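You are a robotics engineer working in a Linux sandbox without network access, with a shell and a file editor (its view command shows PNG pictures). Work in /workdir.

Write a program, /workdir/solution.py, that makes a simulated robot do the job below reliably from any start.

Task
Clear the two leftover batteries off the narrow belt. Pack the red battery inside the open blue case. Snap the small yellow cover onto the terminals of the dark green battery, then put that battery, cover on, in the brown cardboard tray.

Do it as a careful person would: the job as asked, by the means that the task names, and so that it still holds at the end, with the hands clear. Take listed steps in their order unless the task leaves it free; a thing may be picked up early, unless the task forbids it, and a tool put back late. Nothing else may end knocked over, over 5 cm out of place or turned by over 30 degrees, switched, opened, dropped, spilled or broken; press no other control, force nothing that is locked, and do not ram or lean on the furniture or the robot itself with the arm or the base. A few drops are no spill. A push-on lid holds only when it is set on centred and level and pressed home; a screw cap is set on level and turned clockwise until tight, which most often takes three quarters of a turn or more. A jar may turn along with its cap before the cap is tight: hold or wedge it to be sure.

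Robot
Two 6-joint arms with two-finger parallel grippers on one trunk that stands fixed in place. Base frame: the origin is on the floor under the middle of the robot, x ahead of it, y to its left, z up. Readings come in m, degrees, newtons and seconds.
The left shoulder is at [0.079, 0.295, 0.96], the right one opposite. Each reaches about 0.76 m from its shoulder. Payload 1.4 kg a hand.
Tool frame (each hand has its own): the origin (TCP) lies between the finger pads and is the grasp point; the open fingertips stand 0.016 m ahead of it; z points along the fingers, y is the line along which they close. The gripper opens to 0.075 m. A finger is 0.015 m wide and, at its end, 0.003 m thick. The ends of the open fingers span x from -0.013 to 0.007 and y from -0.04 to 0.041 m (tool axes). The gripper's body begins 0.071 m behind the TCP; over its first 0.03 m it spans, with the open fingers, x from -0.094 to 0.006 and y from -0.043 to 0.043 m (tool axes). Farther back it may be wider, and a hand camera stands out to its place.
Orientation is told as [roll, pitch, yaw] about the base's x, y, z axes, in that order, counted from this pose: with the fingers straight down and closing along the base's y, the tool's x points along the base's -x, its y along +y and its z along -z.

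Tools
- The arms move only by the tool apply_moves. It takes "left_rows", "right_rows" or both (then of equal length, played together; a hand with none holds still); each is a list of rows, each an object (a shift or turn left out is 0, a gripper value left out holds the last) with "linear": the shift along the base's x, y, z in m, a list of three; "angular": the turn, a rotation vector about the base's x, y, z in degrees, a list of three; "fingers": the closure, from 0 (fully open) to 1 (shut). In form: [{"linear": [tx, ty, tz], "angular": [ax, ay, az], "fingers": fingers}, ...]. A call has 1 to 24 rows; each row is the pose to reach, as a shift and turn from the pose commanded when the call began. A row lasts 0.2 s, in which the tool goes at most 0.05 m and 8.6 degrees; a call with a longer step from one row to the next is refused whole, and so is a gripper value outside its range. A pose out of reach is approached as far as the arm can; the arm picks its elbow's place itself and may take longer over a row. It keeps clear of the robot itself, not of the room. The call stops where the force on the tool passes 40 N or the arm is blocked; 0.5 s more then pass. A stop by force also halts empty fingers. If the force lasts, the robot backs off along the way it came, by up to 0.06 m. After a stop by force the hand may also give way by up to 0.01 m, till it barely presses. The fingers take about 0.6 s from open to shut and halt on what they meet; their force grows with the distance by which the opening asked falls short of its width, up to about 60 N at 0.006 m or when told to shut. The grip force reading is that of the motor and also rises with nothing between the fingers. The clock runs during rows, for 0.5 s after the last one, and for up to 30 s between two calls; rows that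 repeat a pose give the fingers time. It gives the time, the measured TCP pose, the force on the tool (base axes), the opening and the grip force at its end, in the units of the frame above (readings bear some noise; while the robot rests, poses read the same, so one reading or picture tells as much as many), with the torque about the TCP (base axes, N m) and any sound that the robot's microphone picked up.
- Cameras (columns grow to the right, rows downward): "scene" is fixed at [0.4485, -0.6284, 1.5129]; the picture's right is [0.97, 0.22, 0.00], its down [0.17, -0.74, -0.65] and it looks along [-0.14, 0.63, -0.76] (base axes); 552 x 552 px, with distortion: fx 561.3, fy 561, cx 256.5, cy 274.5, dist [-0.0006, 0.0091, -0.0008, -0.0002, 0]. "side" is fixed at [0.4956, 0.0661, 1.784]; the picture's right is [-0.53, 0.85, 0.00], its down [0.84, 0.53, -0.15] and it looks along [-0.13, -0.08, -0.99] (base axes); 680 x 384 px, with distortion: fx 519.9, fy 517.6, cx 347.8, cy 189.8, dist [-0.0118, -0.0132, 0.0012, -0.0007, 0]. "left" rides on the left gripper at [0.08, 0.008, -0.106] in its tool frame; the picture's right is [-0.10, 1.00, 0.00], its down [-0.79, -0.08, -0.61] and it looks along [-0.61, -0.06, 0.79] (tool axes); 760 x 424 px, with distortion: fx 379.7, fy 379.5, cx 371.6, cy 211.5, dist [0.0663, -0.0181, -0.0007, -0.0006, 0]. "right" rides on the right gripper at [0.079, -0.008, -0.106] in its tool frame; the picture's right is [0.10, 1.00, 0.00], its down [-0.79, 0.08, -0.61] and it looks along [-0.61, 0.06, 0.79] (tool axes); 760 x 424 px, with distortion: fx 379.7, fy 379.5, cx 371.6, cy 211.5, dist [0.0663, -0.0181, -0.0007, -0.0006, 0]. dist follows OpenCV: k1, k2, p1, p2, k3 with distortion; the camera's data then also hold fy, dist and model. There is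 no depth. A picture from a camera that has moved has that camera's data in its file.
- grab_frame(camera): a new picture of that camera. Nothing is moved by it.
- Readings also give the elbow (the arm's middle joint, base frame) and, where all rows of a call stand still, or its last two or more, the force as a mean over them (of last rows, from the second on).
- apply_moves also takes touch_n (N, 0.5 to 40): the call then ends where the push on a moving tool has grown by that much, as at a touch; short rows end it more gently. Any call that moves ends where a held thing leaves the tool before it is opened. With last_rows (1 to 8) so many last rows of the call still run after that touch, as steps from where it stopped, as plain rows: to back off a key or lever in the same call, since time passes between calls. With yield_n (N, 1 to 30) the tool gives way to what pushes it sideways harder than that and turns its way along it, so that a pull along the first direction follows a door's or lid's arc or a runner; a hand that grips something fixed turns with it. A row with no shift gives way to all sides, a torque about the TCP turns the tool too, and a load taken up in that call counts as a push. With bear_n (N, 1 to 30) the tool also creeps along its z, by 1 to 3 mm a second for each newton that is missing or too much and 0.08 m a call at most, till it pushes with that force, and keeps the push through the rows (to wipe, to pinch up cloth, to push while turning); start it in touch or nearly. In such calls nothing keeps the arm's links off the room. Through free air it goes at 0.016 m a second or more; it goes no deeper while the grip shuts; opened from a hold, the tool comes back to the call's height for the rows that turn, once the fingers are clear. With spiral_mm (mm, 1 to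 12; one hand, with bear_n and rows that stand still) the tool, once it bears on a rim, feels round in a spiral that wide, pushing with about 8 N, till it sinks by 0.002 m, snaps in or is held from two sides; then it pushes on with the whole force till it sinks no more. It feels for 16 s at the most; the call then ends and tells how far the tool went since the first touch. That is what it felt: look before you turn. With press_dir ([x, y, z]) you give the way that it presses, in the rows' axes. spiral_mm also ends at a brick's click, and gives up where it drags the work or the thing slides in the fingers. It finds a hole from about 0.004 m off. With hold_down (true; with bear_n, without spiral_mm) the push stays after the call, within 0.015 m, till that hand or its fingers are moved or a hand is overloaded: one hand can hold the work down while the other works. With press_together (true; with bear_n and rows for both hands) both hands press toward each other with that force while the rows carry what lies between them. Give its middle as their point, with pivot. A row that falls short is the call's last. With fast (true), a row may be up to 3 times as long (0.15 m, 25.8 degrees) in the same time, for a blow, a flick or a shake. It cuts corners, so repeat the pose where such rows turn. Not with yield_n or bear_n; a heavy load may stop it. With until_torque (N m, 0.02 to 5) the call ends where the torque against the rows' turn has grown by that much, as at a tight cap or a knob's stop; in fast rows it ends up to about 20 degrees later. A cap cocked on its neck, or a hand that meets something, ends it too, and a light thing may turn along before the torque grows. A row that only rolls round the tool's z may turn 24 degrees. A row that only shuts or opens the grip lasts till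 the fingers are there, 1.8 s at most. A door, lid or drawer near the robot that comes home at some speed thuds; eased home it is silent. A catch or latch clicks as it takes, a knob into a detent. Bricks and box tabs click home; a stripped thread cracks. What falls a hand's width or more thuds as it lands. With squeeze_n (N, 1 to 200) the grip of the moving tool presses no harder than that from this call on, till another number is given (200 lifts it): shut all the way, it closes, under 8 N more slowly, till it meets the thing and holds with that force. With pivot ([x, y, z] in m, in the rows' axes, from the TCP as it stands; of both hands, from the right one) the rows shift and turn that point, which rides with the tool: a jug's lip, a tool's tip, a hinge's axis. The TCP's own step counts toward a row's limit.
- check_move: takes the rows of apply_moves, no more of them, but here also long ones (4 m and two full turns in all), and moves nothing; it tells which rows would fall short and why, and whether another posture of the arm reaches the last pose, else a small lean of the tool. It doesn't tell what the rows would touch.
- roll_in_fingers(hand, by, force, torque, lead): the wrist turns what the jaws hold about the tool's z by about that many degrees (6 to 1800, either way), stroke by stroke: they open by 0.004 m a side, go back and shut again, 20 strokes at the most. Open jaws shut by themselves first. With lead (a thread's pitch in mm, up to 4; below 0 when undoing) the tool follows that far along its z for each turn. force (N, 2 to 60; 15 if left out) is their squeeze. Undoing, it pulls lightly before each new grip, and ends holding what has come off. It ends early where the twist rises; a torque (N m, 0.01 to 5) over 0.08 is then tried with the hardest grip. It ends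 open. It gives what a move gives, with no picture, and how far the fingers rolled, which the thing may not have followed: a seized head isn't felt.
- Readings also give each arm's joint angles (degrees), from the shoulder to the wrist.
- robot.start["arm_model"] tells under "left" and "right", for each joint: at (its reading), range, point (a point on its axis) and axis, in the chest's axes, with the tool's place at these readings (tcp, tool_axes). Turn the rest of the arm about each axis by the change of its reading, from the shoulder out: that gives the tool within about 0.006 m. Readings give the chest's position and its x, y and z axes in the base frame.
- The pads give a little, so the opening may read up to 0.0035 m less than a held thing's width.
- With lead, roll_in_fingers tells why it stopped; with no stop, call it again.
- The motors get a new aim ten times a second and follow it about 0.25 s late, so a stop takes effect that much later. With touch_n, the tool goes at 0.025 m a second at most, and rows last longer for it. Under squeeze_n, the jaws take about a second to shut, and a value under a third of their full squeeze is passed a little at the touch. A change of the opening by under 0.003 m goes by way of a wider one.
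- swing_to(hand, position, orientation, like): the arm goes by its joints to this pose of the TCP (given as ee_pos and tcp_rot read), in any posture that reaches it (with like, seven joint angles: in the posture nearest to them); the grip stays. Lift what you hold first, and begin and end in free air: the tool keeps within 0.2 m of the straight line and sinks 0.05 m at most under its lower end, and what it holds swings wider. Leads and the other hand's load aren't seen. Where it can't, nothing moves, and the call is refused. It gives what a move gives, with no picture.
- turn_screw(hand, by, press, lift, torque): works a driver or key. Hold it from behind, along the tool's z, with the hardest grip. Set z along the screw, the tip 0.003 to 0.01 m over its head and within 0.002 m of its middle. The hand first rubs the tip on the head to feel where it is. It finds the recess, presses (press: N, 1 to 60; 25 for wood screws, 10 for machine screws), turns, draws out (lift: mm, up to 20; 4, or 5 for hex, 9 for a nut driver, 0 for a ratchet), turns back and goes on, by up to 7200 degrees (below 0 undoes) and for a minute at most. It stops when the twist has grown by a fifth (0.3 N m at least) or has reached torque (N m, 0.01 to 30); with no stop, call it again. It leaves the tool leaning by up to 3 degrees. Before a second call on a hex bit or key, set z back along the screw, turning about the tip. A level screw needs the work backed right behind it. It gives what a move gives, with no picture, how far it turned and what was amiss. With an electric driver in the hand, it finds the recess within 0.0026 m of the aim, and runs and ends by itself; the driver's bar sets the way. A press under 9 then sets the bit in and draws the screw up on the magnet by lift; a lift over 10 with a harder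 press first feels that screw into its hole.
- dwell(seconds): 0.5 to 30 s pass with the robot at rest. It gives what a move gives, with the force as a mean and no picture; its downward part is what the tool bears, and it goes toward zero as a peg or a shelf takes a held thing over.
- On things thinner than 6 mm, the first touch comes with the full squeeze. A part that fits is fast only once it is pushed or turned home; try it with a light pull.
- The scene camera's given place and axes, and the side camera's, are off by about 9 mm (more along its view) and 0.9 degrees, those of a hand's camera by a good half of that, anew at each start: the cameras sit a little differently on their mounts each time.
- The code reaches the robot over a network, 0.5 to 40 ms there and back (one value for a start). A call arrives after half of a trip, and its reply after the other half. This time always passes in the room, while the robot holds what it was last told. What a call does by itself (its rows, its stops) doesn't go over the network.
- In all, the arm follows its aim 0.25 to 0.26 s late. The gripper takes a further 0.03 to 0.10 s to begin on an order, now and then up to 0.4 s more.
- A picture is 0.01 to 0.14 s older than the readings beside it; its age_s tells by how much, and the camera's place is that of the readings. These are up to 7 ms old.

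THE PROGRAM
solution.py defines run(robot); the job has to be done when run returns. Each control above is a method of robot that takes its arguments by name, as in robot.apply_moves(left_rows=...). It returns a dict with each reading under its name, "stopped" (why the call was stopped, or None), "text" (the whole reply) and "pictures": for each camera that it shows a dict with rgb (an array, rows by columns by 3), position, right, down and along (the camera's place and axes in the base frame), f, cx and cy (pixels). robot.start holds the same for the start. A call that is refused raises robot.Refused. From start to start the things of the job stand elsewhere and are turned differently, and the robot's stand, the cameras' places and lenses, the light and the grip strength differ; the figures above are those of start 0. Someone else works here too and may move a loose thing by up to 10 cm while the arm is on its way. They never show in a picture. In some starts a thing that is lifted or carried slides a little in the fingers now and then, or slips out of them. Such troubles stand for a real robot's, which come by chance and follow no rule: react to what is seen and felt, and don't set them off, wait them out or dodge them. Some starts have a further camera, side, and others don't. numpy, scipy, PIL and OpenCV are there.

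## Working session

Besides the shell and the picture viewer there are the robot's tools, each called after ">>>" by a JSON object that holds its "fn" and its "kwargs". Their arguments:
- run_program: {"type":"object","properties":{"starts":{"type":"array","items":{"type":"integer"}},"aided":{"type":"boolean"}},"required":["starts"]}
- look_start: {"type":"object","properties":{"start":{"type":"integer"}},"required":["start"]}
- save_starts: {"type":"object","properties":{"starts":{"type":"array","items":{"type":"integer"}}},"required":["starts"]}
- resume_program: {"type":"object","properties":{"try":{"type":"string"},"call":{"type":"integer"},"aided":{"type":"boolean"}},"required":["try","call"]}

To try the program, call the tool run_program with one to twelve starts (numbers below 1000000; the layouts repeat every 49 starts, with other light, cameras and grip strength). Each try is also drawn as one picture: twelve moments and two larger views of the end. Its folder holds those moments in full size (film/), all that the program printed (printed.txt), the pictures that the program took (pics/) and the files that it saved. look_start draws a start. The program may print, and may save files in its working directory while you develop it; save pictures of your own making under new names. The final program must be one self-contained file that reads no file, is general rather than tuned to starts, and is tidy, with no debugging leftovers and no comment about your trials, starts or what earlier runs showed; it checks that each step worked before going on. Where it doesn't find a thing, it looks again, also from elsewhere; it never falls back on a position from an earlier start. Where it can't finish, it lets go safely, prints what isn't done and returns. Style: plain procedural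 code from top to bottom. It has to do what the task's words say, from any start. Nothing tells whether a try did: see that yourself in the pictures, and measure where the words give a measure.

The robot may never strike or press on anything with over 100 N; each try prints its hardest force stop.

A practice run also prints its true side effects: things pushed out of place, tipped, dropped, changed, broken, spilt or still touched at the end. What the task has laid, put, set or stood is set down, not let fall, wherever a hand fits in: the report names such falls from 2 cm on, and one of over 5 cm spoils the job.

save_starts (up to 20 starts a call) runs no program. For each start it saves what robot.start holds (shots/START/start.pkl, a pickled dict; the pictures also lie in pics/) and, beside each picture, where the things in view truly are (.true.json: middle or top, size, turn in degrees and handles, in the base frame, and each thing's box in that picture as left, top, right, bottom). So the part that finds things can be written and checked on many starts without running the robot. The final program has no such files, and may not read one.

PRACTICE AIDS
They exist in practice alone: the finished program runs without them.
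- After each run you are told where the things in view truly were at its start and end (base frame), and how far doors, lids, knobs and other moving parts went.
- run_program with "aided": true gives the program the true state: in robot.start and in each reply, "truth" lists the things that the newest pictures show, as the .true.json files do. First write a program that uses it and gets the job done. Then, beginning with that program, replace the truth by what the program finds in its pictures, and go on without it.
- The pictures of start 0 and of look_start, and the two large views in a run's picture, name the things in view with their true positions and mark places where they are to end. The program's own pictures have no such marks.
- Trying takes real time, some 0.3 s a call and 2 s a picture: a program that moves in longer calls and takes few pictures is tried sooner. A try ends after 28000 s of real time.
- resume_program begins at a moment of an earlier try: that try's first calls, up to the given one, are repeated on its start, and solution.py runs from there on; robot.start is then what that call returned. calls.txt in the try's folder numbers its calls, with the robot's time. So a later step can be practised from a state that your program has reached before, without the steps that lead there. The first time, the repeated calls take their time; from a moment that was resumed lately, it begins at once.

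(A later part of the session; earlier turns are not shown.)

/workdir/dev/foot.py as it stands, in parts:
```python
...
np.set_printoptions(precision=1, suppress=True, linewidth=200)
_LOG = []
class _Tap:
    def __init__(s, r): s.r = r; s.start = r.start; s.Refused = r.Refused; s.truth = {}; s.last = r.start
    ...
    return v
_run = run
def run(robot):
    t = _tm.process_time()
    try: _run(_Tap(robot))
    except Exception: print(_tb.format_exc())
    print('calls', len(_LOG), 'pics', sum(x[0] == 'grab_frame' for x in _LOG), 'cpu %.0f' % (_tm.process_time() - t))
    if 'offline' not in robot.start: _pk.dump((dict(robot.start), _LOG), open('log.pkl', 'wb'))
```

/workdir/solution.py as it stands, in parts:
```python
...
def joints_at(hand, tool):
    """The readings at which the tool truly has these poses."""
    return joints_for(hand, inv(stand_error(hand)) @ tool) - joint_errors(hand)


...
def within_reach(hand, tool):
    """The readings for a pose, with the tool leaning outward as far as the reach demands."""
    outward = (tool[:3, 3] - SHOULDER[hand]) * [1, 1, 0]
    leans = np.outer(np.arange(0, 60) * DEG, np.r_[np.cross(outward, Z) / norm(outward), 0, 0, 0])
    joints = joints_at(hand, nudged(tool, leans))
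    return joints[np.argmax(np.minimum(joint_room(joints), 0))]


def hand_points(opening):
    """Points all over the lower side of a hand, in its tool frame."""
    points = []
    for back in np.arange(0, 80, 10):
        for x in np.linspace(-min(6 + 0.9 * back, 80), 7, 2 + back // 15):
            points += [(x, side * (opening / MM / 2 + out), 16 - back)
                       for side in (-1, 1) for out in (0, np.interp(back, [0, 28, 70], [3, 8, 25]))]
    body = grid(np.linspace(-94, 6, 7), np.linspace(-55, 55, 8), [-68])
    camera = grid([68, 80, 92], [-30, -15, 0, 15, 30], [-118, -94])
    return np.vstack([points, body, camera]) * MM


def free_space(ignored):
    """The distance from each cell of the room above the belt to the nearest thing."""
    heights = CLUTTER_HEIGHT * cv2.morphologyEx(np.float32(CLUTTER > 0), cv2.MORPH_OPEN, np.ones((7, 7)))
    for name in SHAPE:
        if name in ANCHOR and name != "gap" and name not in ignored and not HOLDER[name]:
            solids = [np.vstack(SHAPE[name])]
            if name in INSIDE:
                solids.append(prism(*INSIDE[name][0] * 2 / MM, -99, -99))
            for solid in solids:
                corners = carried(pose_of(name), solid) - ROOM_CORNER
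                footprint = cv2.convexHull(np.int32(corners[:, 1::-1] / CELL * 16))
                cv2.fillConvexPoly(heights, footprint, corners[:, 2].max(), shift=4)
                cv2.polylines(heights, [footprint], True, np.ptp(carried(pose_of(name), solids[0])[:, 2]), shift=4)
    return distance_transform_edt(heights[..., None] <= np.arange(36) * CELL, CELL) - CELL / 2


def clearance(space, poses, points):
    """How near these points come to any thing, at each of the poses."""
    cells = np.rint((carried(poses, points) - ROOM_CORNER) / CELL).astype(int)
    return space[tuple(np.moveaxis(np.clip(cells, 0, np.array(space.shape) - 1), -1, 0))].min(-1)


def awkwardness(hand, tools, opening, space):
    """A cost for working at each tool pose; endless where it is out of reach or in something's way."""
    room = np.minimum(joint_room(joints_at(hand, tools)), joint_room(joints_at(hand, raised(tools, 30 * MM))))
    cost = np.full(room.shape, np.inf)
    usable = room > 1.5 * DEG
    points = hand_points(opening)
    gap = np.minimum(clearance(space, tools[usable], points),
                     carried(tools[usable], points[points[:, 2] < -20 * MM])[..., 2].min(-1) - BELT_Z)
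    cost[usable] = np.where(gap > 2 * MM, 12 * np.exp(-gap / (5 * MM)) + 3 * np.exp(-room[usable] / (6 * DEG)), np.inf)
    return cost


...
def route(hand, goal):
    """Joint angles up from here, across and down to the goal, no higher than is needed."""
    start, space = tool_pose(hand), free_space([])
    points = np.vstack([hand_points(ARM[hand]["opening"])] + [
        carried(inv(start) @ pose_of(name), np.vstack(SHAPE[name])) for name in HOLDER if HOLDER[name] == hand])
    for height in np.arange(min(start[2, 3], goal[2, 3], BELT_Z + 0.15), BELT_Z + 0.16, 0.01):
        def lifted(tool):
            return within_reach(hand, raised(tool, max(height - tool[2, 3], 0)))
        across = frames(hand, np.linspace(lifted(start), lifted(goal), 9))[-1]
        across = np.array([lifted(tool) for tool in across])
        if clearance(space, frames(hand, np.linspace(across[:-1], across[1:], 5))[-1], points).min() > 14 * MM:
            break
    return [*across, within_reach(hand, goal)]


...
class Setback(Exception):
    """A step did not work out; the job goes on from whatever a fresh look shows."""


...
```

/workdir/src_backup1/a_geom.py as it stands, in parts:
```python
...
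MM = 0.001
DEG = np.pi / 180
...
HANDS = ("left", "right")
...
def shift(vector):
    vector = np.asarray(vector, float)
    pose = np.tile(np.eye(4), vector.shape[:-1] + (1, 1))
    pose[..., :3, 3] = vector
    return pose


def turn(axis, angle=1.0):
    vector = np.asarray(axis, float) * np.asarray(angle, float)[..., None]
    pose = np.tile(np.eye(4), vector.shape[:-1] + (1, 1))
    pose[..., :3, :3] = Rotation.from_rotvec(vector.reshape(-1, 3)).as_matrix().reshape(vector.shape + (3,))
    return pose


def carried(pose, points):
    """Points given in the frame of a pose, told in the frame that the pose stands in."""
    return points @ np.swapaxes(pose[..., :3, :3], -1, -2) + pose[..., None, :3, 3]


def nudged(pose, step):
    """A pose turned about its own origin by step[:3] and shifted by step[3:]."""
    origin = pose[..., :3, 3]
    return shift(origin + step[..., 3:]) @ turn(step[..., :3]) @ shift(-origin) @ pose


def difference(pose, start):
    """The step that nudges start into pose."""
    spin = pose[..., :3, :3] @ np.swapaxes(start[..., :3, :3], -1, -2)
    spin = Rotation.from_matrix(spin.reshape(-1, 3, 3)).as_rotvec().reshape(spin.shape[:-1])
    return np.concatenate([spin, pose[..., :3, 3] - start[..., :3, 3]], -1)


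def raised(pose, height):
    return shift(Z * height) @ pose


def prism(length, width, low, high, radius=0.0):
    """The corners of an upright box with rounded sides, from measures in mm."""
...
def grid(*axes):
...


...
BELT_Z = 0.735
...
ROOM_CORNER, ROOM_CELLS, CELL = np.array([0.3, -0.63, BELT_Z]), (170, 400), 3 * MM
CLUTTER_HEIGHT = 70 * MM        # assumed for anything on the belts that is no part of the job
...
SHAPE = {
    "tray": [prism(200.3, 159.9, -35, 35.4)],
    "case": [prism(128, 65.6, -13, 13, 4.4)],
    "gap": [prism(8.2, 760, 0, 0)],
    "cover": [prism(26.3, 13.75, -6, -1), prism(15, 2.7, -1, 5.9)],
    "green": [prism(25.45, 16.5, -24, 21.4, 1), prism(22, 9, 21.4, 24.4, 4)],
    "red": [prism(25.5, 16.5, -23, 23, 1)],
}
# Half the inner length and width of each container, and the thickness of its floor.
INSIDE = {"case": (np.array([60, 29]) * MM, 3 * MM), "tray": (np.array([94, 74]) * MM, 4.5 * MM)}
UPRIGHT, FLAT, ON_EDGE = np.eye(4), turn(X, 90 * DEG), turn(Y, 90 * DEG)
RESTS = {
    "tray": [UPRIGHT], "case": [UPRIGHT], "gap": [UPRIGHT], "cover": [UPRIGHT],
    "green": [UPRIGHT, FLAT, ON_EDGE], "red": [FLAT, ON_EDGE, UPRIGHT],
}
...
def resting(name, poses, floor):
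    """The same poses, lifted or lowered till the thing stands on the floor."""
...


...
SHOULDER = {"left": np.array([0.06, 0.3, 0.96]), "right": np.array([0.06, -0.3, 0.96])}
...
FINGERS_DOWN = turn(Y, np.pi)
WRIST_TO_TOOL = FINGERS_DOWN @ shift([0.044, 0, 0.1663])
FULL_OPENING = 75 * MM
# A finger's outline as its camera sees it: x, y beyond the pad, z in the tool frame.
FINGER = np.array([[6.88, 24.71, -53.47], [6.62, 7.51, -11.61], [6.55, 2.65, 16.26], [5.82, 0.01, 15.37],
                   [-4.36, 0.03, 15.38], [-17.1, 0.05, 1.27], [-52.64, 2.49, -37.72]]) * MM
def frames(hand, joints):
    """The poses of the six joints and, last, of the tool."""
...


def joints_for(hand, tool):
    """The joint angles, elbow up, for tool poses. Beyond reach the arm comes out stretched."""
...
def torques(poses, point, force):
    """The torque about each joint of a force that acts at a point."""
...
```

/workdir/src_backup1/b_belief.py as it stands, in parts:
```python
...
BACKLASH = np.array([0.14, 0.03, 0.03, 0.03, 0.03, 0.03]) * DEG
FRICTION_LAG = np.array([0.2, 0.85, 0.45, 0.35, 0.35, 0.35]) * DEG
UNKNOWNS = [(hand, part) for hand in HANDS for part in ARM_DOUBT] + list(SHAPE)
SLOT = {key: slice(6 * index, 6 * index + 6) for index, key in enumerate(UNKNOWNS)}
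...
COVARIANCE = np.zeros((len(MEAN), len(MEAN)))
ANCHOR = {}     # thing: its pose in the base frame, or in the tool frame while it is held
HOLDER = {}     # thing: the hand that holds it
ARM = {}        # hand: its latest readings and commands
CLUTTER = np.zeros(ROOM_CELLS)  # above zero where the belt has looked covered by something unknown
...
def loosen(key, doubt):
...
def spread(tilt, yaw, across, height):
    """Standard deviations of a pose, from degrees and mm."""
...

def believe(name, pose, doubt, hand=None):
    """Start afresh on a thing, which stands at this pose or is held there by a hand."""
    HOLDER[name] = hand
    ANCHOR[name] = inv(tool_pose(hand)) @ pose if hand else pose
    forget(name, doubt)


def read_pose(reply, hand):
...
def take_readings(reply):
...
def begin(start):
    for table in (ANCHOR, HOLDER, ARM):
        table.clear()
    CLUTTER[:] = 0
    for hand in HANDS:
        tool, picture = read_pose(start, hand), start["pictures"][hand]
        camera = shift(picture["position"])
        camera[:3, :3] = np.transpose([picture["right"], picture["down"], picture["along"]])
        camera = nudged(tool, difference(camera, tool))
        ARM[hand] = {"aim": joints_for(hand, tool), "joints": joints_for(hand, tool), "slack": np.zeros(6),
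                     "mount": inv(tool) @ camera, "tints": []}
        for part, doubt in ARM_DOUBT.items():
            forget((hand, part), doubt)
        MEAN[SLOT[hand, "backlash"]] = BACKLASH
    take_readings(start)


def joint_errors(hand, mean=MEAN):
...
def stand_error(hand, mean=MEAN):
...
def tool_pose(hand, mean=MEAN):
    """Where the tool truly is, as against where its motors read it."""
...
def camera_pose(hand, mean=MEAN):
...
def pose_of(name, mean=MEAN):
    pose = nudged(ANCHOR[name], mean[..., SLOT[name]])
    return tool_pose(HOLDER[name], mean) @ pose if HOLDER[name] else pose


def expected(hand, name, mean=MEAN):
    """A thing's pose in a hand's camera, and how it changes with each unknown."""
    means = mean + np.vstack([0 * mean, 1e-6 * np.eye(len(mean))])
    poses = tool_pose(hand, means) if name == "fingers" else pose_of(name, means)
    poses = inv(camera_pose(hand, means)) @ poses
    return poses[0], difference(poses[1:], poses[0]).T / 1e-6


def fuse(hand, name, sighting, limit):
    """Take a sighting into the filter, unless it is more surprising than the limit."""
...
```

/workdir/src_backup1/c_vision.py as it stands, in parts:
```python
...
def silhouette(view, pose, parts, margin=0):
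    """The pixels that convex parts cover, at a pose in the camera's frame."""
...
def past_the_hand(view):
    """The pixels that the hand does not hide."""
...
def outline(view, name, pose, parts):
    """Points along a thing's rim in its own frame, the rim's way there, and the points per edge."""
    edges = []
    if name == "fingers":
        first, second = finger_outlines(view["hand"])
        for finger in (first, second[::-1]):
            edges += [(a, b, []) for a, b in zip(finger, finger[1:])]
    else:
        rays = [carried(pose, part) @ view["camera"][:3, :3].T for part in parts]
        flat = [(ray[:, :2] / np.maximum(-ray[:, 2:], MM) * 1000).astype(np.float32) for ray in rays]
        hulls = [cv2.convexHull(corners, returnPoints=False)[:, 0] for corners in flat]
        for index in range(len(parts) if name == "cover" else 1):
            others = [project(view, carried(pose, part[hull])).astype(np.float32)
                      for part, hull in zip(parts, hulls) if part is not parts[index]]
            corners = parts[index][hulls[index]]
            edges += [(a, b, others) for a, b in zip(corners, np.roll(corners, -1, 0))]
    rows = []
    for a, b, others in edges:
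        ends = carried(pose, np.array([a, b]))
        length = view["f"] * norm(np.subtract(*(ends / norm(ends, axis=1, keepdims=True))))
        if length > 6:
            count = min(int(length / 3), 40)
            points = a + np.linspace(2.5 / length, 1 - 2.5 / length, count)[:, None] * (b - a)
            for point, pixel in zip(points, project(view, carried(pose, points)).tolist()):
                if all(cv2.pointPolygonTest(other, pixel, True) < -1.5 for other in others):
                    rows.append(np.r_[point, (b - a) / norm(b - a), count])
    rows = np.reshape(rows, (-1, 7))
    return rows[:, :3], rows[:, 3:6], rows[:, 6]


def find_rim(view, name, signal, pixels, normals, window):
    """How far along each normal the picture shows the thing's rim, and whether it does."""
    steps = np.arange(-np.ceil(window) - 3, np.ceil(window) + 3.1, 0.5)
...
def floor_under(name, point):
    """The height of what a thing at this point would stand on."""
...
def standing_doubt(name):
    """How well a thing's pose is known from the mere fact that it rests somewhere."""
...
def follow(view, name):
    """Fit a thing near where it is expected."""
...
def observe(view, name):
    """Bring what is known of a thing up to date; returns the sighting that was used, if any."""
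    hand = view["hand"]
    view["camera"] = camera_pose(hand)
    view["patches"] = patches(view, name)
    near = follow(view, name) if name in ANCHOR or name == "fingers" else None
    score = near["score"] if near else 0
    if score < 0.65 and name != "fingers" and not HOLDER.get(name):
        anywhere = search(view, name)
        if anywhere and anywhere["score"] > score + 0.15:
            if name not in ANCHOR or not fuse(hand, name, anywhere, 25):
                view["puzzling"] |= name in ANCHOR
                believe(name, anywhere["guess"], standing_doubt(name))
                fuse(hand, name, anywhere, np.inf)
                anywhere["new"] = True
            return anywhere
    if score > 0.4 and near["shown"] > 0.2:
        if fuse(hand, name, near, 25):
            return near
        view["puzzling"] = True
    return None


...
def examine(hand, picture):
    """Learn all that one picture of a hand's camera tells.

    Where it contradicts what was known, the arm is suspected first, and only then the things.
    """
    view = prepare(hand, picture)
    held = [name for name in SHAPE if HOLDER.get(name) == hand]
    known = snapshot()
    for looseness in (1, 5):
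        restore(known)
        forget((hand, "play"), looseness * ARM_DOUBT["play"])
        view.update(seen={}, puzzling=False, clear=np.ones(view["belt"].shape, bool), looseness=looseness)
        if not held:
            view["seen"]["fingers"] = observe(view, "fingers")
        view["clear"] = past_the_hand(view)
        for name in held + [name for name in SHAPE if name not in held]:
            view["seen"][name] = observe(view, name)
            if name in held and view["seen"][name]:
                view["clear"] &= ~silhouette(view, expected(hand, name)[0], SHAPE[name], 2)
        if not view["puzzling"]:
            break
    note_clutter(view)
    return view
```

```bash
cd /workdir/src; python3 - <<'E'
import re
def sub(f,a,b):
    s=open(f).read();assert s.count(a)==1,(f,a,s.count(a));open(f,'w').write(s.replace(a,b))
sub('a_geom.py','''"cover": [prism(26.3, 13.75, -6, -1), prism(15, 2.7, -1, 5.9)],''','''"cover": [prism(26.3, 13.75, -4.4, -1), prism(18, 6, -6, -4.4), prism(15, 2.7, -1, 5.9)],''')
sub('a_geom.py','''UPRIGHT, FLAT, ON_EDGE =''','''HOME = {"red": "case", "green": "tray"}
SEAT = shift(27.4 * MM * Z)     # the cover's place on the green battery
UPRIGHT, FLAT, ON_EDGE =''')
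sub('a_geom.py','''FULL_OPENING = 75 * MM
''','''STIFFNESS = np.array([80, 80, 80, 10, 10, 10])  # of the joints, in N m a radian
FULL_OPENING = 75 * MM
''')
sub('b_belief.py','''ANCHOR = {}     # thing: its pose in the base frame, or in the tool frame while it is held
HOLDER = {}     # thing: the hand that holds it
''','''ANCHOR = {}     # thing: its pose in the frame of its holder
HOLDER = {}     # thing: the hand or the thing that holds it, or None
FOUND = set()   # the things whose place is not in doubt
''')
sub('b_belief.py','''def believe(name, pose, doubt, hand=None):
    """Start afresh on a thing, which stands at this pose or is held there by a hand."""
    HOLDER[name] = hand
    ANCHOR[name] = inv(tool_pose(hand)) @ pose if hand else pose
''','''def believe(name, pose, doubt, holder=None):
    """Start afresh on a thing, which stands at this pose or is held there."""
    HOLDER[name] = holder
    ANCHOR[name] = inv(pose_of(holder)) @ pose
''')
sub('b_belief.py','''    pose = nudged(ANCHOR[name], mean[..., SLOT[name]])
    return tool_pose(HOLDER[name], mean) @ pose if HOLDER[name] else pose
''','''    """The pose of a thing or a hand; None stands for the base."""
    if name not in SHAPE:
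        return tool_pose(name, mean) if name else np.eye(4)
    return pose_of(HOLDER[name], mean) @ nudged(ANCHOR[name], mean[..., SLOT[name]])


def load(holder):
    """All that a hand or a thing carries."""
    return [item for name in HOLDER if HOLDER[name] == holder for item in [name] + load(name)]
''')
sub('b_belief.py','''    for table in (ANCHOR, HOLDER, ARM):''','''    for table in (ANCHOR, HOLDER, FOUND, ARM):''')
sub('b_belief.py','''"mount": inv(tool) @ camera, "tints": []}''','''"mount": inv(tool) @ camera, "tints": [], "heard": "", "stopped": False}''')
sub('b_belief.py','''    poses = tool_pose(hand, means) if name == "fingers" else pose_of(name, means)
    poses = inv(camera_pose(hand, means)) @ poses
''','''    poses = inv(camera_pose(hand, means)) @ pose_of(hand if name == "fingers" else name, means)
''')
sub('c_vision.py','''    rows = np.reshape(rows, (-1, 7))
''','''    rows = np.reshape(rows, (-1, 7))
    if name in HOME:    # a battery's glossy side mirrors the belt when it is seen edge on
        eye, half = inv(pose)[:2, 3], parts[0][:, :2].max(0)
        edge_on = abs((abs(eye) - half) / norm(pose[:3, 3]) - 0.11) < 0.11
        rows = rows[~(edge_on & (np.sign(eye) * rows[:, :2] > half - MM)).any(1)]
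''')
sub('c_vision.py','''    near = follow(view, name) if name in ANCHOR or name == "fingers" else None''','''    near = follow(view, name) if name in FOUND or HOLDER.get(name) or name == "fingers" else None''')
sub('c_vision.py','''            if name not in ANCHOR or not fuse(hand, name, anywhere, 25):
                view["puzzling"] |= name in ANCHOR''','''            if name not in FOUND or not fuse(hand, name, anywhere, 25):
                view["puzzling"] |= name in FOUND''')
sub('c_vision.py','''    held = [name for name in SHAPE if HOLDER.get(name) == hand]
''','''    held = load(hand)
''')
sub('c_vision.py','''        if not held:
            view["seen"]["fingers"] = observe(view, "fingers")
        view["clear"] = past_the_hand(view)
        for name in held + [name for name in SHAPE if name not in held]:
            view["seen"][name] = observe(view, name)
            if name in held and view["seen"][name]:
                view["clear"] &= ~silhouette(view, expected(hand, name)[0], SHAPE[name], 2)
        if not view["puzzling"]:
            break
''','''        if held:
            loosen(held[0], looseness * SLIDE)
        else:
            view["seen"]["fingers"] = observe(view, "fingers")
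        view["clear"] = past_the_hand(view)
        for name in held:
            view["seen"][name] = observe(view, name)
        for name in held:
            view["puzzling"] |= not view["seen"][name]
            view["clear"] &= ~silhouette(view, expected(hand, name)[0], SHAPE[name], 2)
        for name in SHAPE:
            if name not in held:
                view["seen"][name] = observe(view, name)
        if not view["puzzling"]:
            break
    FOUND.update(name for name in SHAPE if view["seen"][name])
''')
sub('b_belief.py','''FRICTION_LAG =''','''SLIDE = np.array([0.3 * DEG, 2 * DEG, 0.3 * DEG, 0.7 * MM, 0.1 * MM, 0.7 * MM])   # in the fingers, between looks
FRICTION_LAG =''')
sub('a_geom.py','''    "cover": [prism(26.3, 13.75, -4.4, -1), prism(18, 6, -6, -4.4), prism(15, 2.7, -1, 5.9)],
    "green": [prism(25.45, 16.5, -24, 21.4, 1), prism(22, 9, 21.4, 24.4, 4)],
''','''    "green": [prism(25.45, 16.5, -24, 21.4, 1), prism(22, 9, 21.4, 24.4, 4)],
    "cover": [prism(26.3, 13.75, -4.4, -1), prism(18, 6, -6, -4.4), prism(15, 2.7, -1, 5.9)],
''')
E
cat > d_plan.py <<'E'
# ---------------------------------------------------------------- planning

JOINT_LOW = np.array([-100, -60, -57, -176, -84, -116]) * DEG
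JOINT_HIGH = np.array([100, 110, 70, -6, 84, 116]) * DEG
GAPE = 16 * MM      # how much wider than a thing the fingers open
DETOUR = 5          # the cost of setting a thing down on the way
YAWS = turn(Z, np.arange(0, 360, 15) * DEG)


class Setback(Exception):
    """A step did not work out; the job goes on from whatever a fresh look shows."""


def hand_at(place, heading, tilt=0.0):
    return shift(place) @ turn(Z, heading) @ turn(Y, -tilt) @ FINGERS_DOWN


def joints_at(hand, tool):
    """The readings at which the tool truly has these poses."""
    return joints_for(hand, inv(stand_error(hand)) @ tool) - joint_errors(hand)


def joint_room(joints):
    return np.minimum(joints - JOINT_LOW, JOINT_HIGH - joints).min(-1)


def within_reach(hand, tool):
    """The readings for a pose, with the tool leaning outward as far as the reach demands."""
    outward = (tool[:3, 3] - SHOULDER[hand]) * [1, 1, 0]
    leans = np.outer(np.arange(0, 60) * DEG, np.r_[np.cross(outward, Z) / norm(outward), 0, 0, 0])
    joints = joints_at(hand, nudged(tool, leans))
    return joints[np.argmax(np.minimum(joint_room(joints), 0))]


def hand_points(opening):
    """Points all over the lower side of a hand, in its tool frame."""
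    points = []
    for back in np.arange(0, 80, 10):
        for x in np.linspace(-min(6 + 0.9 * back, 80), 7, 2 + back // 15):
            points += [(x, side * (opening / MM / 2 + out), 16 - back)
                       for side in (-1, 1) for out in (0, np.interp(back, [0, 28, 70], [3, 8, 25]))]
    body = grid(np.linspace(-94, 6, 7), np.linspace(-55, 55, 8), [-68])
    camera = grid([68, 80, 92], [-30, -15, 0, 15, 30], [-118, -94])
    return np.vstack([points, body, camera]) * MM


def free_space(*ignored):
    """The distance from each cell of the room above the belt to the nearest thing."""
    heights = CLUTTER_HEIGHT * cv2.morphologyEx(np.float32(CLUTTER > 0), cv2.MORPH_OPEN, np.ones((7, 7)))
    for name in SHAPE:
        if name in ANCHOR and name != "gap" and name not in ignored and not HOLDER[name]:
            solids = [np.vstack([carried(pose_of(item), np.vstack(SHAPE[item])) for item in [name] + load(name)])]
            if name in INSIDE:
                solids.append(carried(pose_of(name), prism(*INSIDE[name][0] * 2 / MM, 0, 0)) * [1, 1, 0])
            for solid in solids:
                footprint = cv2.convexHull(np.int32((solid - ROOM_CORNER)[:, 1::-1] / CELL * 16))
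                cv2.fillConvexPoly(heights, footprint, solid[:, 2].max() - BELT_Z, shift=4)
                cv2.polylines(heights, [footprint], True, solids[0][:, 2].max() - BELT_Z, shift=4)
    return distance_transform_edt(heights[..., None] <= np.arange(48) * CELL, CELL) - CELL / 2


def clearance(space, poses, points):
    """How near these points come to any thing, at each of the poses."""
    cells = np.rint((carried(poses, points) - ROOM_CORNER) / CELL).astype(int)
    return space[tuple(np.moveaxis(np.clip(cells, 0, np.array(space.shape) - 1), -1, 0))].min(-1)


def awkwardness(hand, tools, opening, space):
    """A cost for working at each tool pose; endless where it is out of reach or in something's way."""
    room = np.minimum(joint_room(joints_at(hand, tools)), joint_room(joints_at(hand, raised(tools, 30 * MM))))
    cost = np.full(room.shape, np.inf)
    usable = (room > 1.5 * DEG) & (tools[..., 2, 2] < -0.3)
    tools, points = tools[usable], hand_points(opening)
    gap = np.minimum(clearance(space, tools, points),
                     carried(tools, points[points[:, 2] < -20 * MM])[..., 2].min(-1) - BELT_Z)
    tilt = -np.arcsin(tools[:, 2, 0])
    cost[usable] = (np.where(gap > 2 * MM, 12 * np.exp(-gap / (5 * MM)), np.inf)
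                    + 3 * np.exp(-room[usable] / (6 * DEG)) + ((tilt - 10 * DEG) / (30 * DEG)) ** 2)
    return cost


def body_grips(name, pose):
    """The ways to take a resting thing by two sides: tool poses in its frame, and widths."""
    bottom, top = np.sort(carried(pose, np.vstack(SHAPE[name]))[:, 2])[[0, -1]]
    lowest = bottom + (0 if name == "cover" else 3.5 * MM)
    grips, widths = [], []
    for axis in np.flatnonzero(abs(pose[2, :3]) < 0.3):
        for side, tilt in grid([0, np.pi], np.arange(-35, 61, 5) * DEG):
            heading = np.arctan2(-pose[0, axis], pose[1, axis]) + side
            tool = hand_at([*pose[:2, 3], top - 19 * MM], heading, tilt) @ shift(-8 * MM * Z)
            grips.append(inv(pose) @ raised(tool, max(lowest - carried(tool, FINGER)[:, 2].min(), 0)))
            widths.append(np.ptp(SHAPE[name][0][:, axis]))
    return np.reshape(grips, (-1, 4, 4)), np.array(widths)


def rib_grips(name, pose):
    """The ways to take the cover by its rib, with the fingertips standing on its plate."""
    rib = SHAPE[name][-1]
    grips = np.array([hand_at(0 * Z, heading, tilt) @ shift([-3 * MM, 0, -13 * MM])
                      for heading, tilt in grid([0, np.pi], np.arange(0, 36, 5) * DEG)])
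    grips = raised(grips, rib[:, 2].min() - carried(grips, FINGER)[..., 2].min(-1, keepdims=True))
    return grips, np.full(len(grips), np.ptp(rib[:, 1]))


def handling(poses, grips, widths, space):
    """The cost, by hand, pose and grip, of taking or leaving a thing at these poses."""
    cost = np.zeros((len(HANDS), len(poses), len(grips)))
    for index, hand in enumerate(HANDS):
        for width in set(widths):
            tools = poses[:, None] @ grips[widths == width]
            cost[index][:, widths == width] = awkwardness(hand, tools, width + GAPE, space)
    return cost + (widths / (45 * MM)) ** 2


def cheapest(poses, costs, count=240):
    order = np.argsort(costs)[:count]
    return poses[order], costs[order]


def belt_spots(name, rest):
    """Poses on the narrow belt, and a cost for crowding other things or the belt's edge there."""
    behind = pose_of("gap")[0, 3]
    places = grid(behind - np.arange(0.03, 0.16, 0.025), np.arange(-0.24, 0.25, 0.03), [0])
    poses = resting(name, (shift(places)[:, None] @ YAWS @ rest).reshape(-1, 4, 4), BELT_Z)
    gap = clearance(free_space(name), shift(poses[:, :3, 3] * [1, 1, 0]), np.zeros((1, 3)))
    edge = np.exp((behind - 0.155 - poses[:, 0, 3]) / 0.02)
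    return poses[gap > 38 * MM], (8 * np.exp(-gap / (20 * MM)) + 0.5 * edge)[gap > 38 * MM]


def berths(name):
    """Poses in a battery's container, and a cost for coming near its walls."""
    box = HOME[name]
    half, floor = INSIDE[box]
    places = grid(*(np.linspace(-1, 1, 5)[:, None] * (half - 22 * MM)).T * 0.85, [0])
    poses = (shift(places)[:, None] @ YAWS @ RESTS[name][0]).reshape(-1, 4, 4)
    gap = (half - abs(carried(poses, np.vstack(SHAPE[name]))[..., :2])).min((1, 2))
    heading = np.arctan2(pose_of(box)[1, 0], pose_of(box)[0, 0])
    poses = resting(name, shift(pose_of(box)[:3, 3]) @ turn(Z, heading) @ poses, BELT_Z + floor)
    return poses[gap > 4 * MM], 12 * np.exp(-gap[gap > 4 * MM] / (0.15 * half[1]))


def seats(batteries):
    """The cover's two poses on the green battery, for each pose of that."""
    return (batteries[..., None, :, :] @ turn(Z, np.array([0, np.pi])) @ SEAT).reshape(-1, 4, 4)


def capping_cost(batteries):
    """The cost of bringing the cover onto the green battery if that stands at these poses."""
    cover = pose_of("cover")
    ways = rib_grips("cover", cover)
    cost = handling(cover[None], *ways, free_space("cover", "green"))
    cost = cost + 2 * handling(seats(batteries), *ways, free_space("cover", "green"))
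    return cost.min((0, 2)).reshape(-1, 2).min(1)


def onward_cost(name, poses, goals, goal_costs):
    """The cost of bringing a thing in one go from each of these poses to the best goal."""
    ways, space = body_grips(name, poses[0]), free_space(name)
    leaving = (handling(goals, *ways, space) + goal_costs[:, None]).min(1, keepdims=True)
    return (handling(poses, *ways, space) + leaving).min((0, 2))


def turning_cost(tools):
    """A slight preference, by hand, for tool poses that the hand is already over."""
    misses = np.array([difference(tools, tool_pose(hand)) for hand in HANDS])
    return 1 - np.exp(-norm(misses[..., :3], axis=-1) / (12 * DEG) - norm(misses[..., 3:5], axis=-1) / (20 * MM))


def best_grip(name, ways, goals, goal_costs):
    """The cost, hand, grip and width of the best way to take a thing to one of the goals."""
    pose = pose_of(name)
    grips, widths = ways(name, pose)
    cost = handling(pose[None], grips, widths, free_space(name))[:, 0] + turning_cost(pose @ grips)
    space = free_space(name, "green") if ways is rib_grips else free_space(name)
    cost += (handling(goals, grips, widths, space) + goal_costs[:, None]).min(1)
    hand, grip = np.unravel_index(cost.argmin(), cost.shape)
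    return cost.min(), HANDS[hand], grips[grip], widths[grip]


def best_goal(hand, name, goals, goal_costs, space):
    """The goal at which the hand can best leave what it holds."""
    grip = inv(pose_of(name)) @ tool_pose(hand)
    cost = goal_costs + awkwardness(hand, goals @ grip, ARM[hand]["opening"] + GAPE, space)
    cost += turning_cost(goals @ grip)[HANDS.index(hand)]
    if cost.min() == np.inf:
        raise Setback(f"the {hand} hand reaches no place for the {WORDS[name]}")
    return goals[cost.argmin()]


def route(hand, goal):
    """Joint angles up from here, across and down to the goal, no higher than is needed."""
    start, space = tool_pose(hand), free_space()
    points = np.vstack([hand_points(ARM[hand]["opening"])] + [
        carried(inv(start) @ pose_of(name), np.vstack(SHAPE[name])) for name in load(hand)])
    for height in np.arange(min(start[2, 3], goal[2, 3], BELT_Z + 0.17), BELT_Z + 0.18, 0.01):
        def lifted(tool):
            return within_reach(hand, raised(tool, max(height - tool[2, 3], 0)))
        across = np.linspace(lifted(start), lifted(goal), 9) + joint_errors(hand)
        across = np.array([lifted(tool) for tool in stand_error(hand) @ frames(hand, across)[-1]])
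        swept = frames(hand, np.linspace(across[:-1], across[1:], 5) + joint_errors(hand))[-1]
        if clearance(space, stand_error(hand) @ swept, points).min() > 14 * MM:
            break
    return [*across, within_reach(hand, goal)]


E
cat > e_move.py <<'E'
# ---------------------------------------------------------------- moving

PARKED = {"left": hand_at([0.3, 0.36, 0.98], 0), "right": hand_at([0.3, -0.36, 0.98], 0)}


def play(robot, hand, rows, **options):
    reply = robot.apply_moves(**{hand + "_rows": rows}, **options)
    take_readings(reply)
    ARM[hand]["heard"] += str(reply.get("heard") or "")
    return reply


def command(robot, hand, aims, stride, pause=1):
    """Lead the commanded pose through these joint angles, by at most stride a row."""
    arm = ARM[hand]
    aims = np.vstack([arm["aim"], aims])
    aims = np.linspace(aims[:-1], aims[1:], 6, axis=1).reshape(-1, 6)
    tools = frames(hand, aims)[-1]
    steps = difference(tools[1:], tools[:-1])
    rows = np.r_[0, np.cumsum(np.maximum(norm(steps[:, 3:], axis=1) / stride, norm(steps[:, :3], axis=1) / (7 * DEG)))]
    marks = np.r_[np.linspace(0, rows[-1], int(rows[-1]) + 2)[1:], np.full(pause, rows[-1])]
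    aims = np.transpose([np.interp(marks, rows, angles) for angles in aims.T])
    for first in range(0, len(aims), 24):
        steps = difference(frames(hand, aims[first:first + 24])[-1], frames(hand, arm["aim"])[-1])
        reply = play(robot, hand, [{"linear": step[3:].tolist(), "angular": (step[:3] / DEG).tolist()} for step in steps])
        arm["aim"] = aims[first + len(steps) - 1]
        if reply["stopped"] or "out of reach" in reply["text"]:
            arm["aim"], arm["stopped"] = arm["joints"], True
            raise Setback(f"the {hand} arm stopped: {reply['stopped'] or 'out of reach'}")


def drive(robot, hand, path, stride, pause=1):
    """Bring the joints along a path, commanding them ahead by as much as friction holds them back."""
    arm = ARM[hand]
    if joint_room(np.array(path)).min() < -1.5 * DEG:
        raise Setback(f"the {hand} arm cannot reach that far")
    path = np.vstack([arm["joints"], path])
    lead, aims = arm["aim"] - arm["joints"], []
    for joints, step in zip(path[1:], np.diff(path, axis=0)):
        share = 1 - np.exp(-abs(step) / (2 * FRICTION_LAG))
        lead = lead + share * (np.sign(step) * FRICTION_LAG - lead)
        aims.append(joints + lead)
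    command(robot, hand, aims, stride, pause)


def straight(robot, hand, goal):
    start = tool_pose(hand)
    step = difference(goal, start)
    parts = np.linspace(0, 1, 2 + int(norm(step[3:]) / (4 * MM)))[1:]
    drive(robot, hand, [within_reach(hand, nudged(start, part * step)) for part in parts], 10 * MM)


def lift(robot, hand, height):
    straight(robot, hand, raised(tool_pose(hand), height))


def travel(robot, hand, goal):
    """Go to a pose in free air, with the other hand out of the way."""
    for other in HANDS:
        if other != hand:
            park(robot, other)
    drive(robot, hand, route(hand, goal), (20 if load(hand) else 30) * MM, 2)


def park(robot, hand):
    if norm(difference(PARKED[hand], tool_pose(hand))[3:]) > 50 * MM:
        drive(robot, hand, route(hand, PARKED[hand]), 30 * MM)


def nudge(robot, hand, step):
    """Move the commanded pose by a small step."""
    command(robot, hand, [joints_for(hand, nudged(frames(hand, ARM[hand]["aim"])[-1], step))], 4 * MM)


def pushing(hand):
    """How far below the tool its commanded pose lies."""
    return frames(hand, ARM[hand]["joints"])[-1][2, 3] - frames(hand, ARM[hand]["aim"])[-1][2, 3]


def lower_to(robot, hand, goal, tolerance):
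    """Come down to a pose inside a funnel, correcting sideways what the soft joints leave over."""
    if tool_pose(hand)[2, 3] - goal[2, 3] > 10 * MM:
        straight(robot, hand, raised(goal, 4 * MM))
    for _ in range(20):
        miss = difference(goal, tool_pose(hand))
        aside, above = norm(miss[3:5]), -miss[5]
        if aside < tolerance and above < tolerance or pushing(hand) > 13 * MM:
            return
        sink = np.clip(above - 3 * max(aside - tolerance, 0), -MM * (above < MM), 2 * MM)
        nudge(robot, hand, np.r_[0.3 * miss[:3], 0.8 * miss[3:5], -sink])


def touch_down(robot, hand, goal):
    """Creep down, over a goal, till something bears the hand."""
    for _ in range(30):
        if pushing(hand) > 10 * MM:
            return
        miss = difference(goal, tool_pose(hand))
        nudge(robot, hand, np.r_[0, 0, 0, np.clip(0.7 * miss[3:5], -MM, MM), -2 * MM])
    raise Setback(f"the {hand} hand feels nothing under it")


def press(robot, hand, force):
    """Bear straight down with about this force, and with none to the sides."""
    poses = frames(hand, ARM[hand]["joints"] + joint_errors(hand))
    fingertips = (poses[-1] @ shift(20 * MM * Z))[:3, 3]
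    command(robot, hand, [ARM[hand]["joints"] + torques(poses, fingertips, -force * Z) / STIFFNESS], 6 * MM)


def set_fingers(robot, hand, opening):
    if abs(opening - ARM[hand]["opening"]) > 2 * MM:
        play(robot, hand, [{"fingers": float(np.clip(1 - opening / FULL_OPENING, 0, 1))}] * 3, squeeze_n=45)


E
cat > f_job.py <<'E'
# ---------------------------------------------------------------- looking about

def look(robot, hand):
    """Take a picture; returns the things that it shows."""
    view = examine(hand, robot.grab_frame(camera=hand)["pictures"][hand])
    return {name for name in SHAPE if view["seen"][name]}


def look_at(robot, point, swing=0.0):
    """Look at a point of the belt, from a side that is swung this far off the arm's direction."""
    hand = max(HANDS, key=lambda hand: len(load(hand)) + SHOULDER[hand][1] * point[1])
    heading = np.arctan2(point[1] - SHOULDER[hand][1], point[0] - SHOULDER[hand][0]) + swing
    place = np.r_[point[:2], BELT_Z + 0.155] - 0.11 * turn(Z, heading)[:3, 0]
    if joint_room(within_reach(hand, hand_at(place, heading))) >= 0:
        travel(robot, hand, hand_at(place, heading))
        if not load(hand):
            set_fingers(robot, hand, FULL_OPENING)
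        look(robot, hand)


def find(robot, *names):
    """Look for things that are not found: first where they were, then all along the belt."""
    for name in names:
        views = [(pose_of(name)[:2, 3], swing) for swing in (0, 50, -50)] if name in ANCHOR else []
        for x, swing in [(0.48, 0), (0.58, 30), (0.42, -30), (0.68, 0)]:
            views += [((x, y), swing) for y in (0.35, 0.2, 0.05, -0.05, -0.2, -0.38)]
        for point, swing in views:
            if name not in FOUND:
                look_at(robot, point, swing * DEG)
        if name not in FOUND:
            raise Setback(f"the {WORDS[name]} is nowhere to be seen")


def check(robot, hand, name):
    """Look at a thing that should be right in front of the hand."""
    if name not in look(robot, hand):
        FOUND.discard(name)
    return name in FOUND


def is_over(hand, goal):
    miss = difference(goal, tool_pose(hand))
    return norm(miss[3:5]) < 9 * MM and norm(miss[:3]) < 9 * DEG


def upright(name):
    return pose_of(name)[2, 2] > np.cos(12 * DEG)


def at_home(name):
    """Whether a battery lies on the floor of its container."""
    corners = carried(pose_of(name), np.vstack(SHAPE[name]))
    half, floor = INSIDE[HOME[name]]
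    within = abs(carried(inv(pose_of(HOME[name])), corners)[:, :2]) < half + 3 * MM
    return within.all() and corners[:, 2].min() < BELT_Z + floor + 5 * MM


# ---------------------------------------------------------------- taking and leaving

def take(robot, name, ways, goals):
    """Pick a thing up in a way that suits one of its goals; returns the hand."""
    for _ in range(5):
        find(robot, name)
        cost, hand, grip, width = best_grip(name, ways, *goals())
        if cost == np.inf:
            raise Setback(f"no hand gets at the {WORDS[name]}")
        hover = raised(pose_of(name) @ grip, 40 * MM)
        if is_over(hand, hover) and abs(tool_pose(hand)[2, 3] - hover[2, 3]) < 15 * MM:
            break
        travel(robot, hand, hover)
        check(robot, hand, name)
    else:
        raise Setback(f"the {WORDS[name]} is never where it was")
    set_fingers(robot, hand, 9 * MM if ways is rib_grips else width + GAPE)
    for height in (18 * MM, 8 * MM) if name == "cover" else (26 * MM if upright(name) else 16 * MM, 0):
        lower_to(robot, hand, raised(pose_of(name) @ grip, height), 1.2 * MM + height / 20)
        if not check(robot, hand, name) and height or not is_over(hand, pose_of(name) @ grip):
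            raise Setback(f"the {WORDS[name]} has moved")
    if name == "cover":
        touch_down(robot, hand, pose_of(name) @ grip)
        press(robot, hand, 2.5)
    set_fingers(robot, hand, 0)
    if not max(width - 4 * MM, 0.8 * MM) < ARM[hand]["opening"] < width + 2 * MM:
        set_fingers(robot, hand, max(width, ARM[hand]["opening"]) + GAPE)
        FOUND.discard(name)
        raise Setback(f"the fingers have missed the {WORDS[name]}")
    held = inv(tool_pose(hand)) @ pose_of(name)
    across = held[:3, :3] @ np.rint(held[1, :3])
    held = nudged(held, np.r_[np.cross(across, Y), -held[1, 3] * Y])
    believe(name, tool_pose(hand) @ held, spread(1, 1, 0.7, 0.7), hand)
    press(robot, hand, 0)
    lift(robot, hand, 22 * MM)
    feel_load(hand)
    look(robot, hand)
    return hand


def feel_load(hand):
    if ARM[hand]["opening"] < 0.8 * MM:
        raise Setback(f"the {WORDS[load(hand)[0]]} has slipped out")


def bearing(hand, name, pose):
    """The tool's pose at which the held thing has this one."""
    return pose @ inv(pose_of(name)) @ tool_pose(hand)


def carry(robot, hand, name, goals, landmark, height):
    """Bring a held thing over the best of its goals, which go by a landmark; returns that goal."""
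    looked = False
    for _ in range(6):
        find(robot, landmark)
        goal = best_goal(hand, name, *goals(), free_space(*{landmark} - set(INSIDE)))
        sunk = landmark in INSIDE and floor_under(name, goal[:3, 3]) > BELT_Z
        hover = bearing(hand, name, raised(goal, height + sunk * np.ptp(SHAPE[landmark][0][:, 2])))
        if looked and is_over(hand, hover):
            return goal
        travel(robot, hand, hover)
        feel_load(hand)
        looked = check(robot, hand, landmark)
    raise Setback(f"the {WORDS[landmark]} is never where it was")


def put(robot, hand, name, goals, landmark):
    """Set a held thing down at one of its goals, draw back and see where it stands."""
    goal = carry(robot, hand, name, goals, landmark, 20 * MM)
    lower_to(robot, hand, bearing(hand, name, raised(goal, 10 * MM)), 2.5 * MM)
    look(robot, hand)
    lower_to(robot, hand, bearing(hand, name, raised(goal, 3 * MM)), 2 * MM)
    touch_down(robot, hand, bearing(hand, name, goal))
    feel_load(hand)
    if pose_of(name)[2, 3] - goal[2, 3] > 8 * MM:
        raise Setback(f"something is in the way of the {WORDS[name]}")
    press(robot, hand, 1)
    set_fingers(robot, hand, ARM[hand]["opening"] + GAPE)
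    believe(name, nudged(goal, difference(pose_of(name), goal) * [0, 0, 1, 1, 1, 0]), spread(1, 3, 2, 0.7))
    lift(robot, hand, 45 * MM)
    check(robot, hand, name)
    find(robot, name)


def move(robot, name, goals, landmark):
    """Bring a thing to one of its goals or, where no hand reaches both ends well, a stage nearer."""
    find(robot, name, landmark)
    stages = np.zeros((0, 4, 4)), np.zeros(0)
    if best_grip(name, body_grips, *goals())[0] > DETOUR + goals()[1].min() + 1:
        poses, costs = belt_spots(name, shift(-pose_of(name)[:3, 3]) @ pose_of(name))
        stages = cheapest(poses, DETOUR + costs + onward_cost(name, poses, *goals()))

    def places():
        return [np.concatenate(pair) for pair in zip(goals(), stages)]
    put(robot, take(robot, name, body_grips, places), name, places, landmark)


def snap_on(robot):
    """Take the cover by its rib and press it onto the green battery till it snaps."""
    def goals():
        return seats(pose_of("green")), np.full(2, 0 if upright("green") else np.inf)
    hand = take(robot, "cover", rib_grips, goals)
    for _ in range(4):
        seat = carry(robot, hand, "cover", goals, "green", 35 * MM)
        seat = inv(pose_of("green")) @ seat
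        for height in (20 * MM, 10 * MM):
            lower_to(robot, hand, bearing(hand, "cover", raised(pose_of("green") @ seat, height)), 1.5 * MM)
            if not check(robot, hand, "green") or not is_over(hand, bearing(hand, "cover", pose_of("green") @ seat)):
                break
        else:
            ARM[hand]["heard"] = ""
            goal = bearing(hand, "cover", pose_of("green") @ seat)
            lower_to(robot, hand, raised(goal, 4 * MM), 0.7 * MM)
            touch_down(robot, hand, goal)
            for force in (5, 9, 1):
                press(robot, hand, force)
            if "snap" in ARM[hand]["heard"]:
                set_fingers(robot, hand, 32 * MM)
                believe("cover", pose_of("green") @ seat, spread(2, 3, 0.7, 0.5), "green")
                loosen("green", spread(0.5, 3, 2, 0))
                lift(robot, hand, 25 * MM)
                check(robot, hand, "green")
                return
            loosen("green", spread(0.5, 2, 1, 0))
        lift(robot, hand, 20 * MM)
    raise Setback("the cover does not snap on")


# ---------------------------------------------------------------- the job

def deliver(robot, name):
    """One go at putting a battery in its container; returns whether it is there."""
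    move(robot, name, lambda: berths(name), HOME[name])
    return at_home(name)


def cap(robot, name):
    """One go at capping the battery, or at setting things out for it; returns whether the cover is on."""
    find(robot, name, "cover")
    here = capping_cost(pose_of(name))[0] if upright(name) else np.inf
    if here > 3:
        poses, costs = belt_spots(name, UPRIGHT)
        poses, costs = cheapest(poses, costs + capping_cost(poses))
        if costs[0] + 2.5 < here:
            costs += np.minimum(onward_cost(name, poses, *berths(name)), DETOUR)
            move(robot, name, lambda: (poses, costs), name)
            return False
    snap_on(robot)
    return True


def free_hands(robot):
    """Draw back after a setback, and set down on the belt whatever is still held."""
    for hand in HANDS:
        arm = ARM[hand]
        for name in load(hand)[:1]:
            if arm["opening"] < 0.8 * MM:
                believe(name, resting(name, pose_of(name), BELT_Z), standing_doubt(name))
                FOUND.discard(name)
        if tool_pose(hand)[2, 3] < BELT_Z + 0.11:
            press(robot, hand, 0)
            lift(robot, hand, 20 * MM if load(hand) else 45 * MM)
        if arm["stopped"]:
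            reply = robot.dwell(seconds=0.5)
            take_readings(robot.swing_to(hand=hand, position=reply[hand + "_ee_pos"], orientation=reply[hand + "_tcp_rot"],
                                         like=reply[hand + "_joint angles"]))
            arm["aim"], arm["stopped"] = joints_for(hand, read_pose(reply, hand)), False
        for name in load(hand)[:1]:
            put(robot, hand, name, lambda: belt_spots(name, RESTS[name][0]), name)


def run(robot):
    steps = [(deliver, "red", "the red battery is not packed in the case"),
             (cap, "green", "the cover is not on the green battery"),
             (deliver, "green", "the green battery is not in the tray")]
    begin(robot.start)
    for hand in HANDS:
        examine(hand, robot.start["pictures"][hand])
    for y in (-0.08, -0.28, 0.26, 0.06):
        look_at(robot, (0.5, y))
    for _ in range(12):
        try:
            free_hands(robot)
            find(robot, *SHAPE)
            step, name, _ = steps[0]
            if step(robot, name):
                steps.pop(0)
        except Setback as setback:
            print("Setback:", setback)
        if not steps:
            break
    free_hands(robot)
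    for hand in HANDS:
        park(robot, hand)
    for _, _, words in steps:
        print("Not done:", words)
E
python3 - <<'E'
f='/workdir/src/a_geom.py';s=open(f).read()
s=s.replace('''HOME = {''','''WORDS = {"tray": "tray", "case": "case", "gap": "belt's edge", "green": "green battery", "cover": "cover",
         "red": "red battery"}
HOME = {''');open(f,'w').write(s)
f='/workdir/dev/foot.py';s=open(f).read()
s=s.replace("_run = run\n",'''_N={'cover':'terminal cover','green':'used battery','red':'block battery','case':'battery case','tray':'shipping tray'}
def _p(T): return '(%.3f %.3f %.3f h%.0f t%.0f)'%(*T[:3,3],np.degrees(np.arctan2(-T[0,1],T[1,1])),-np.degrees(np.arcsin(T[2,0])))
def _wrap(n,before=None,after=None):
    g=globals()[n]
    def f(*a,**k):
        if before: print('#%d'%len(_LOG),n,before(*a,**k))
        r=g(*a,**k)
        if after: print('#%d'%len(_LOG),n,'->',after(r,*a,**k))
        return r
    globals()[n]=f
_wrap('best_grip',after=lambda r,name,*a:'%s %.1f %s w%.0f %s'%(name,r[0],r[1],r[3]*1e3,_p(pose_of(name)@r[2])))
_wrap('best_goal',after=lambda r,hand,name,*a:_p(bearing(hand,name,r)))
_m=lambda r,robot,hand,goal,*a:'%s push %.0f Fz %s'%(difference(tool_pose(hand),goal)[3:]*1e3,pushing(hand)*1e3,robot.last[hand+'_ft_force'][2])
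_wrap('lower_to',after=_m);_wrap('touch_down',after=_m)
_wrap('take',after=lambda r,robot,name,*a:'opening %.1f'%(ARM[r]['opening']*1e3))
_wrap('deliver',after=lambda r,robot,name:(name,r));_wrap('cap',after=lambda r,*a:r)
_run = run
''')
s=s.replace('''    except Exception: print(_tb.format_exc())
''','''    except Exception: print(_tb.format_exc())
''')
s=s.replace("_LOG = []\n",'''_LOG = []; _TXT = []; _print = print
def print(*a):
    l = ' '.join(map(str, a)); _TXT.append(l)
    if not l.lstrip().startswith('#') or '-> (\\'' in l or 'cap ->' in l or "['" in l: _print(('#%d ' % len(_LOG) if '#' not in l[:5] else '') + l.strip()[-600:])
''')
s+="    open('trace.txt', 'w').write('\\n'.join(_TXT) + '\\n')\n"
open(f,'w').write(s)
E
cd ../dev; python3 mk.py foot.py
```

```text
1275 lines
```

>>> {"fn": "run_program", "kwargs": {"starts": [26,0], "aided": true}}

```text
start 26: the program ran to its end; ended at 1576 s after 974 calls; force stops 0; side effects: none; picture: runs/011_start26/film.png
truly, at the start (base frame, m): block battery middle [0.531, -0.025, 0.744], turned -12.0 degrees; blue battery case top [0.502, 0.207, 0.738], turned -101.0 degrees; used battery middle [0.435, -0.032, 0.759], turned 46.0 degrees; shipping tray top [0.533, -0.336, 0.739], turned 85.0 degrees; terminal cover middle [0.47, -0.15, 0.741], turned -90.0 degrees; battery case middle [0.502, 0.207, 0.748], turned -101.0 degrees; shipping tray middle [0.533, -0.336, 0.77], turned 85.0 degrees
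truly, at the end (base frame, m): block battery middle [0.503, 0.205, 0.748], turned -11.0 degrees; blue battery case top [0.502, 0.207, 0.738], turned -101.0 degrees; used battery middle [0.435, -0.032, 0.759], turned 46.0 degrees; shipping tray top [0.533, -0.336, 0.739], turned 85.0 degrees; shipping tray middle [0.533, -0.336, 0.77], turned 85.0 degrees; battery case middle [0.502, 0.207, 0.748], turned -101.0 degrees; terminal cover middle [0.47, -0.15, 0.741], turned -90.0 degrees
truly, parts that move: infeed start button slides from 0 (shut) to 3 (open) mm: -0 at the start, -0 to -0 on the way, -0 at the end; infeed mode selector turns from -35 (shut) to 35 (open) degrees: -35 at the start, -35 to -35 on the way, -35 at the end; infeed emergency stop slides from 0 (shut) to 6 (open) mm: 0 at the start, 0 to 0 on the way, 0 at the end; infeed main switch turns from 0 (shut) to 90 (open) degrees: 90 at the start, 90 to 90 on the way, 90 at the end
#113 Setback: the red battery is nowhere to be seen
#205 Setback: the red battery is nowhere to be seen
#254 Setback: the red battery has moved
#323 Setback: the red battery is never where it was
#406 Setback: the red battery is nowhere to be seen
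#468 Setback: the red battery is nowhere to be seen
#553 Setback: the red battery is never where it was
#694 Setback: the red battery is nowhere to be seen
#761 Setback: the red battery is never where it was
#836 Setback: the red battery is nowhere to be seen
#903 Setback: the red battery is never where it was
#971 Setback: the red battery is never where it was
#974 Not done: the red battery is not packed in the case
#974 Not done: the cover is not on the green battery
#974 Not done: the green battery is not in the tray
#974 calls 974 pics 423 cpu 312

start 0: the program ran to its end; ended at 231 s after 181 calls; force stops 0; side effects: none; picture: runs/011_start0/film.png
truly, at the start (base frame, m): block battery middle [0.483, 0.078, 0.744], turned 78.0 degrees; blue battery case top [0.448, 0.31, 0.738], turned 75.0 degrees; used battery middle [0.432, 0.109, 0.759], turned 100.0 degrees; shipping tray top [0.47, -0.254, 0.739], turned -89.0 degrees; terminal cover middle [0.42, -0.05, 0.741], turned -90.0 degrees; battery case middle [0.448, 0.31, 0.748], turned 75.0 degrees; shipping tray middle [0.47, -0.254, 0.77], turned -89.0 degrees; tape measure middle [0.65, -0.04, 0.768], turned -90.0 degrees
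truly, at the end (base frame, m): block battery middle [0.457, 0.326, 0.748], turned 75.0 degrees; blue battery case top [0.448, 0.31, 0.738], turned 75.0 degrees; used battery middle [0.467, -0.252, 0.763], turned -4.0 degrees; shipping tray top [0.47, -0.254, 0.739], turned -89.0 degrees; terminal cover middle [0.467, -0.252, 0.791], turned 179.0 degrees; battery case middle [0.448, 0.31, 0.748], turned 75.0 degrees; shipping tray middle [0.47, -0.254, 0.77], turned -89.0 degrees
truly, parts that move: infeed mode selector turns from -35 (shut) to 35 (open) degrees: -35 at the start, -35 to -35 on the way, -35 at the end; infeed emergency stop slides from 0 (shut) to 6 (open) mm: 0 at the start, 0 to 0 on the way, 0 at the end; infeed start button slides from 0 (shut) to 3 (open) mm: -0 at the start, -0 to -0 on the way, -0 at the end; infeed main switch turns from 0 (shut) to 90 (open) degrees: 90 at the start, 90 to 90 on the way, 90 at the end
#82 deliver -> ('red', np.True_)
#132 ['heard: snap']
#141 cap -> True
#178 deliver -> ('green', np.True_)
#181 calls 181 pics 43 cpu 29
```

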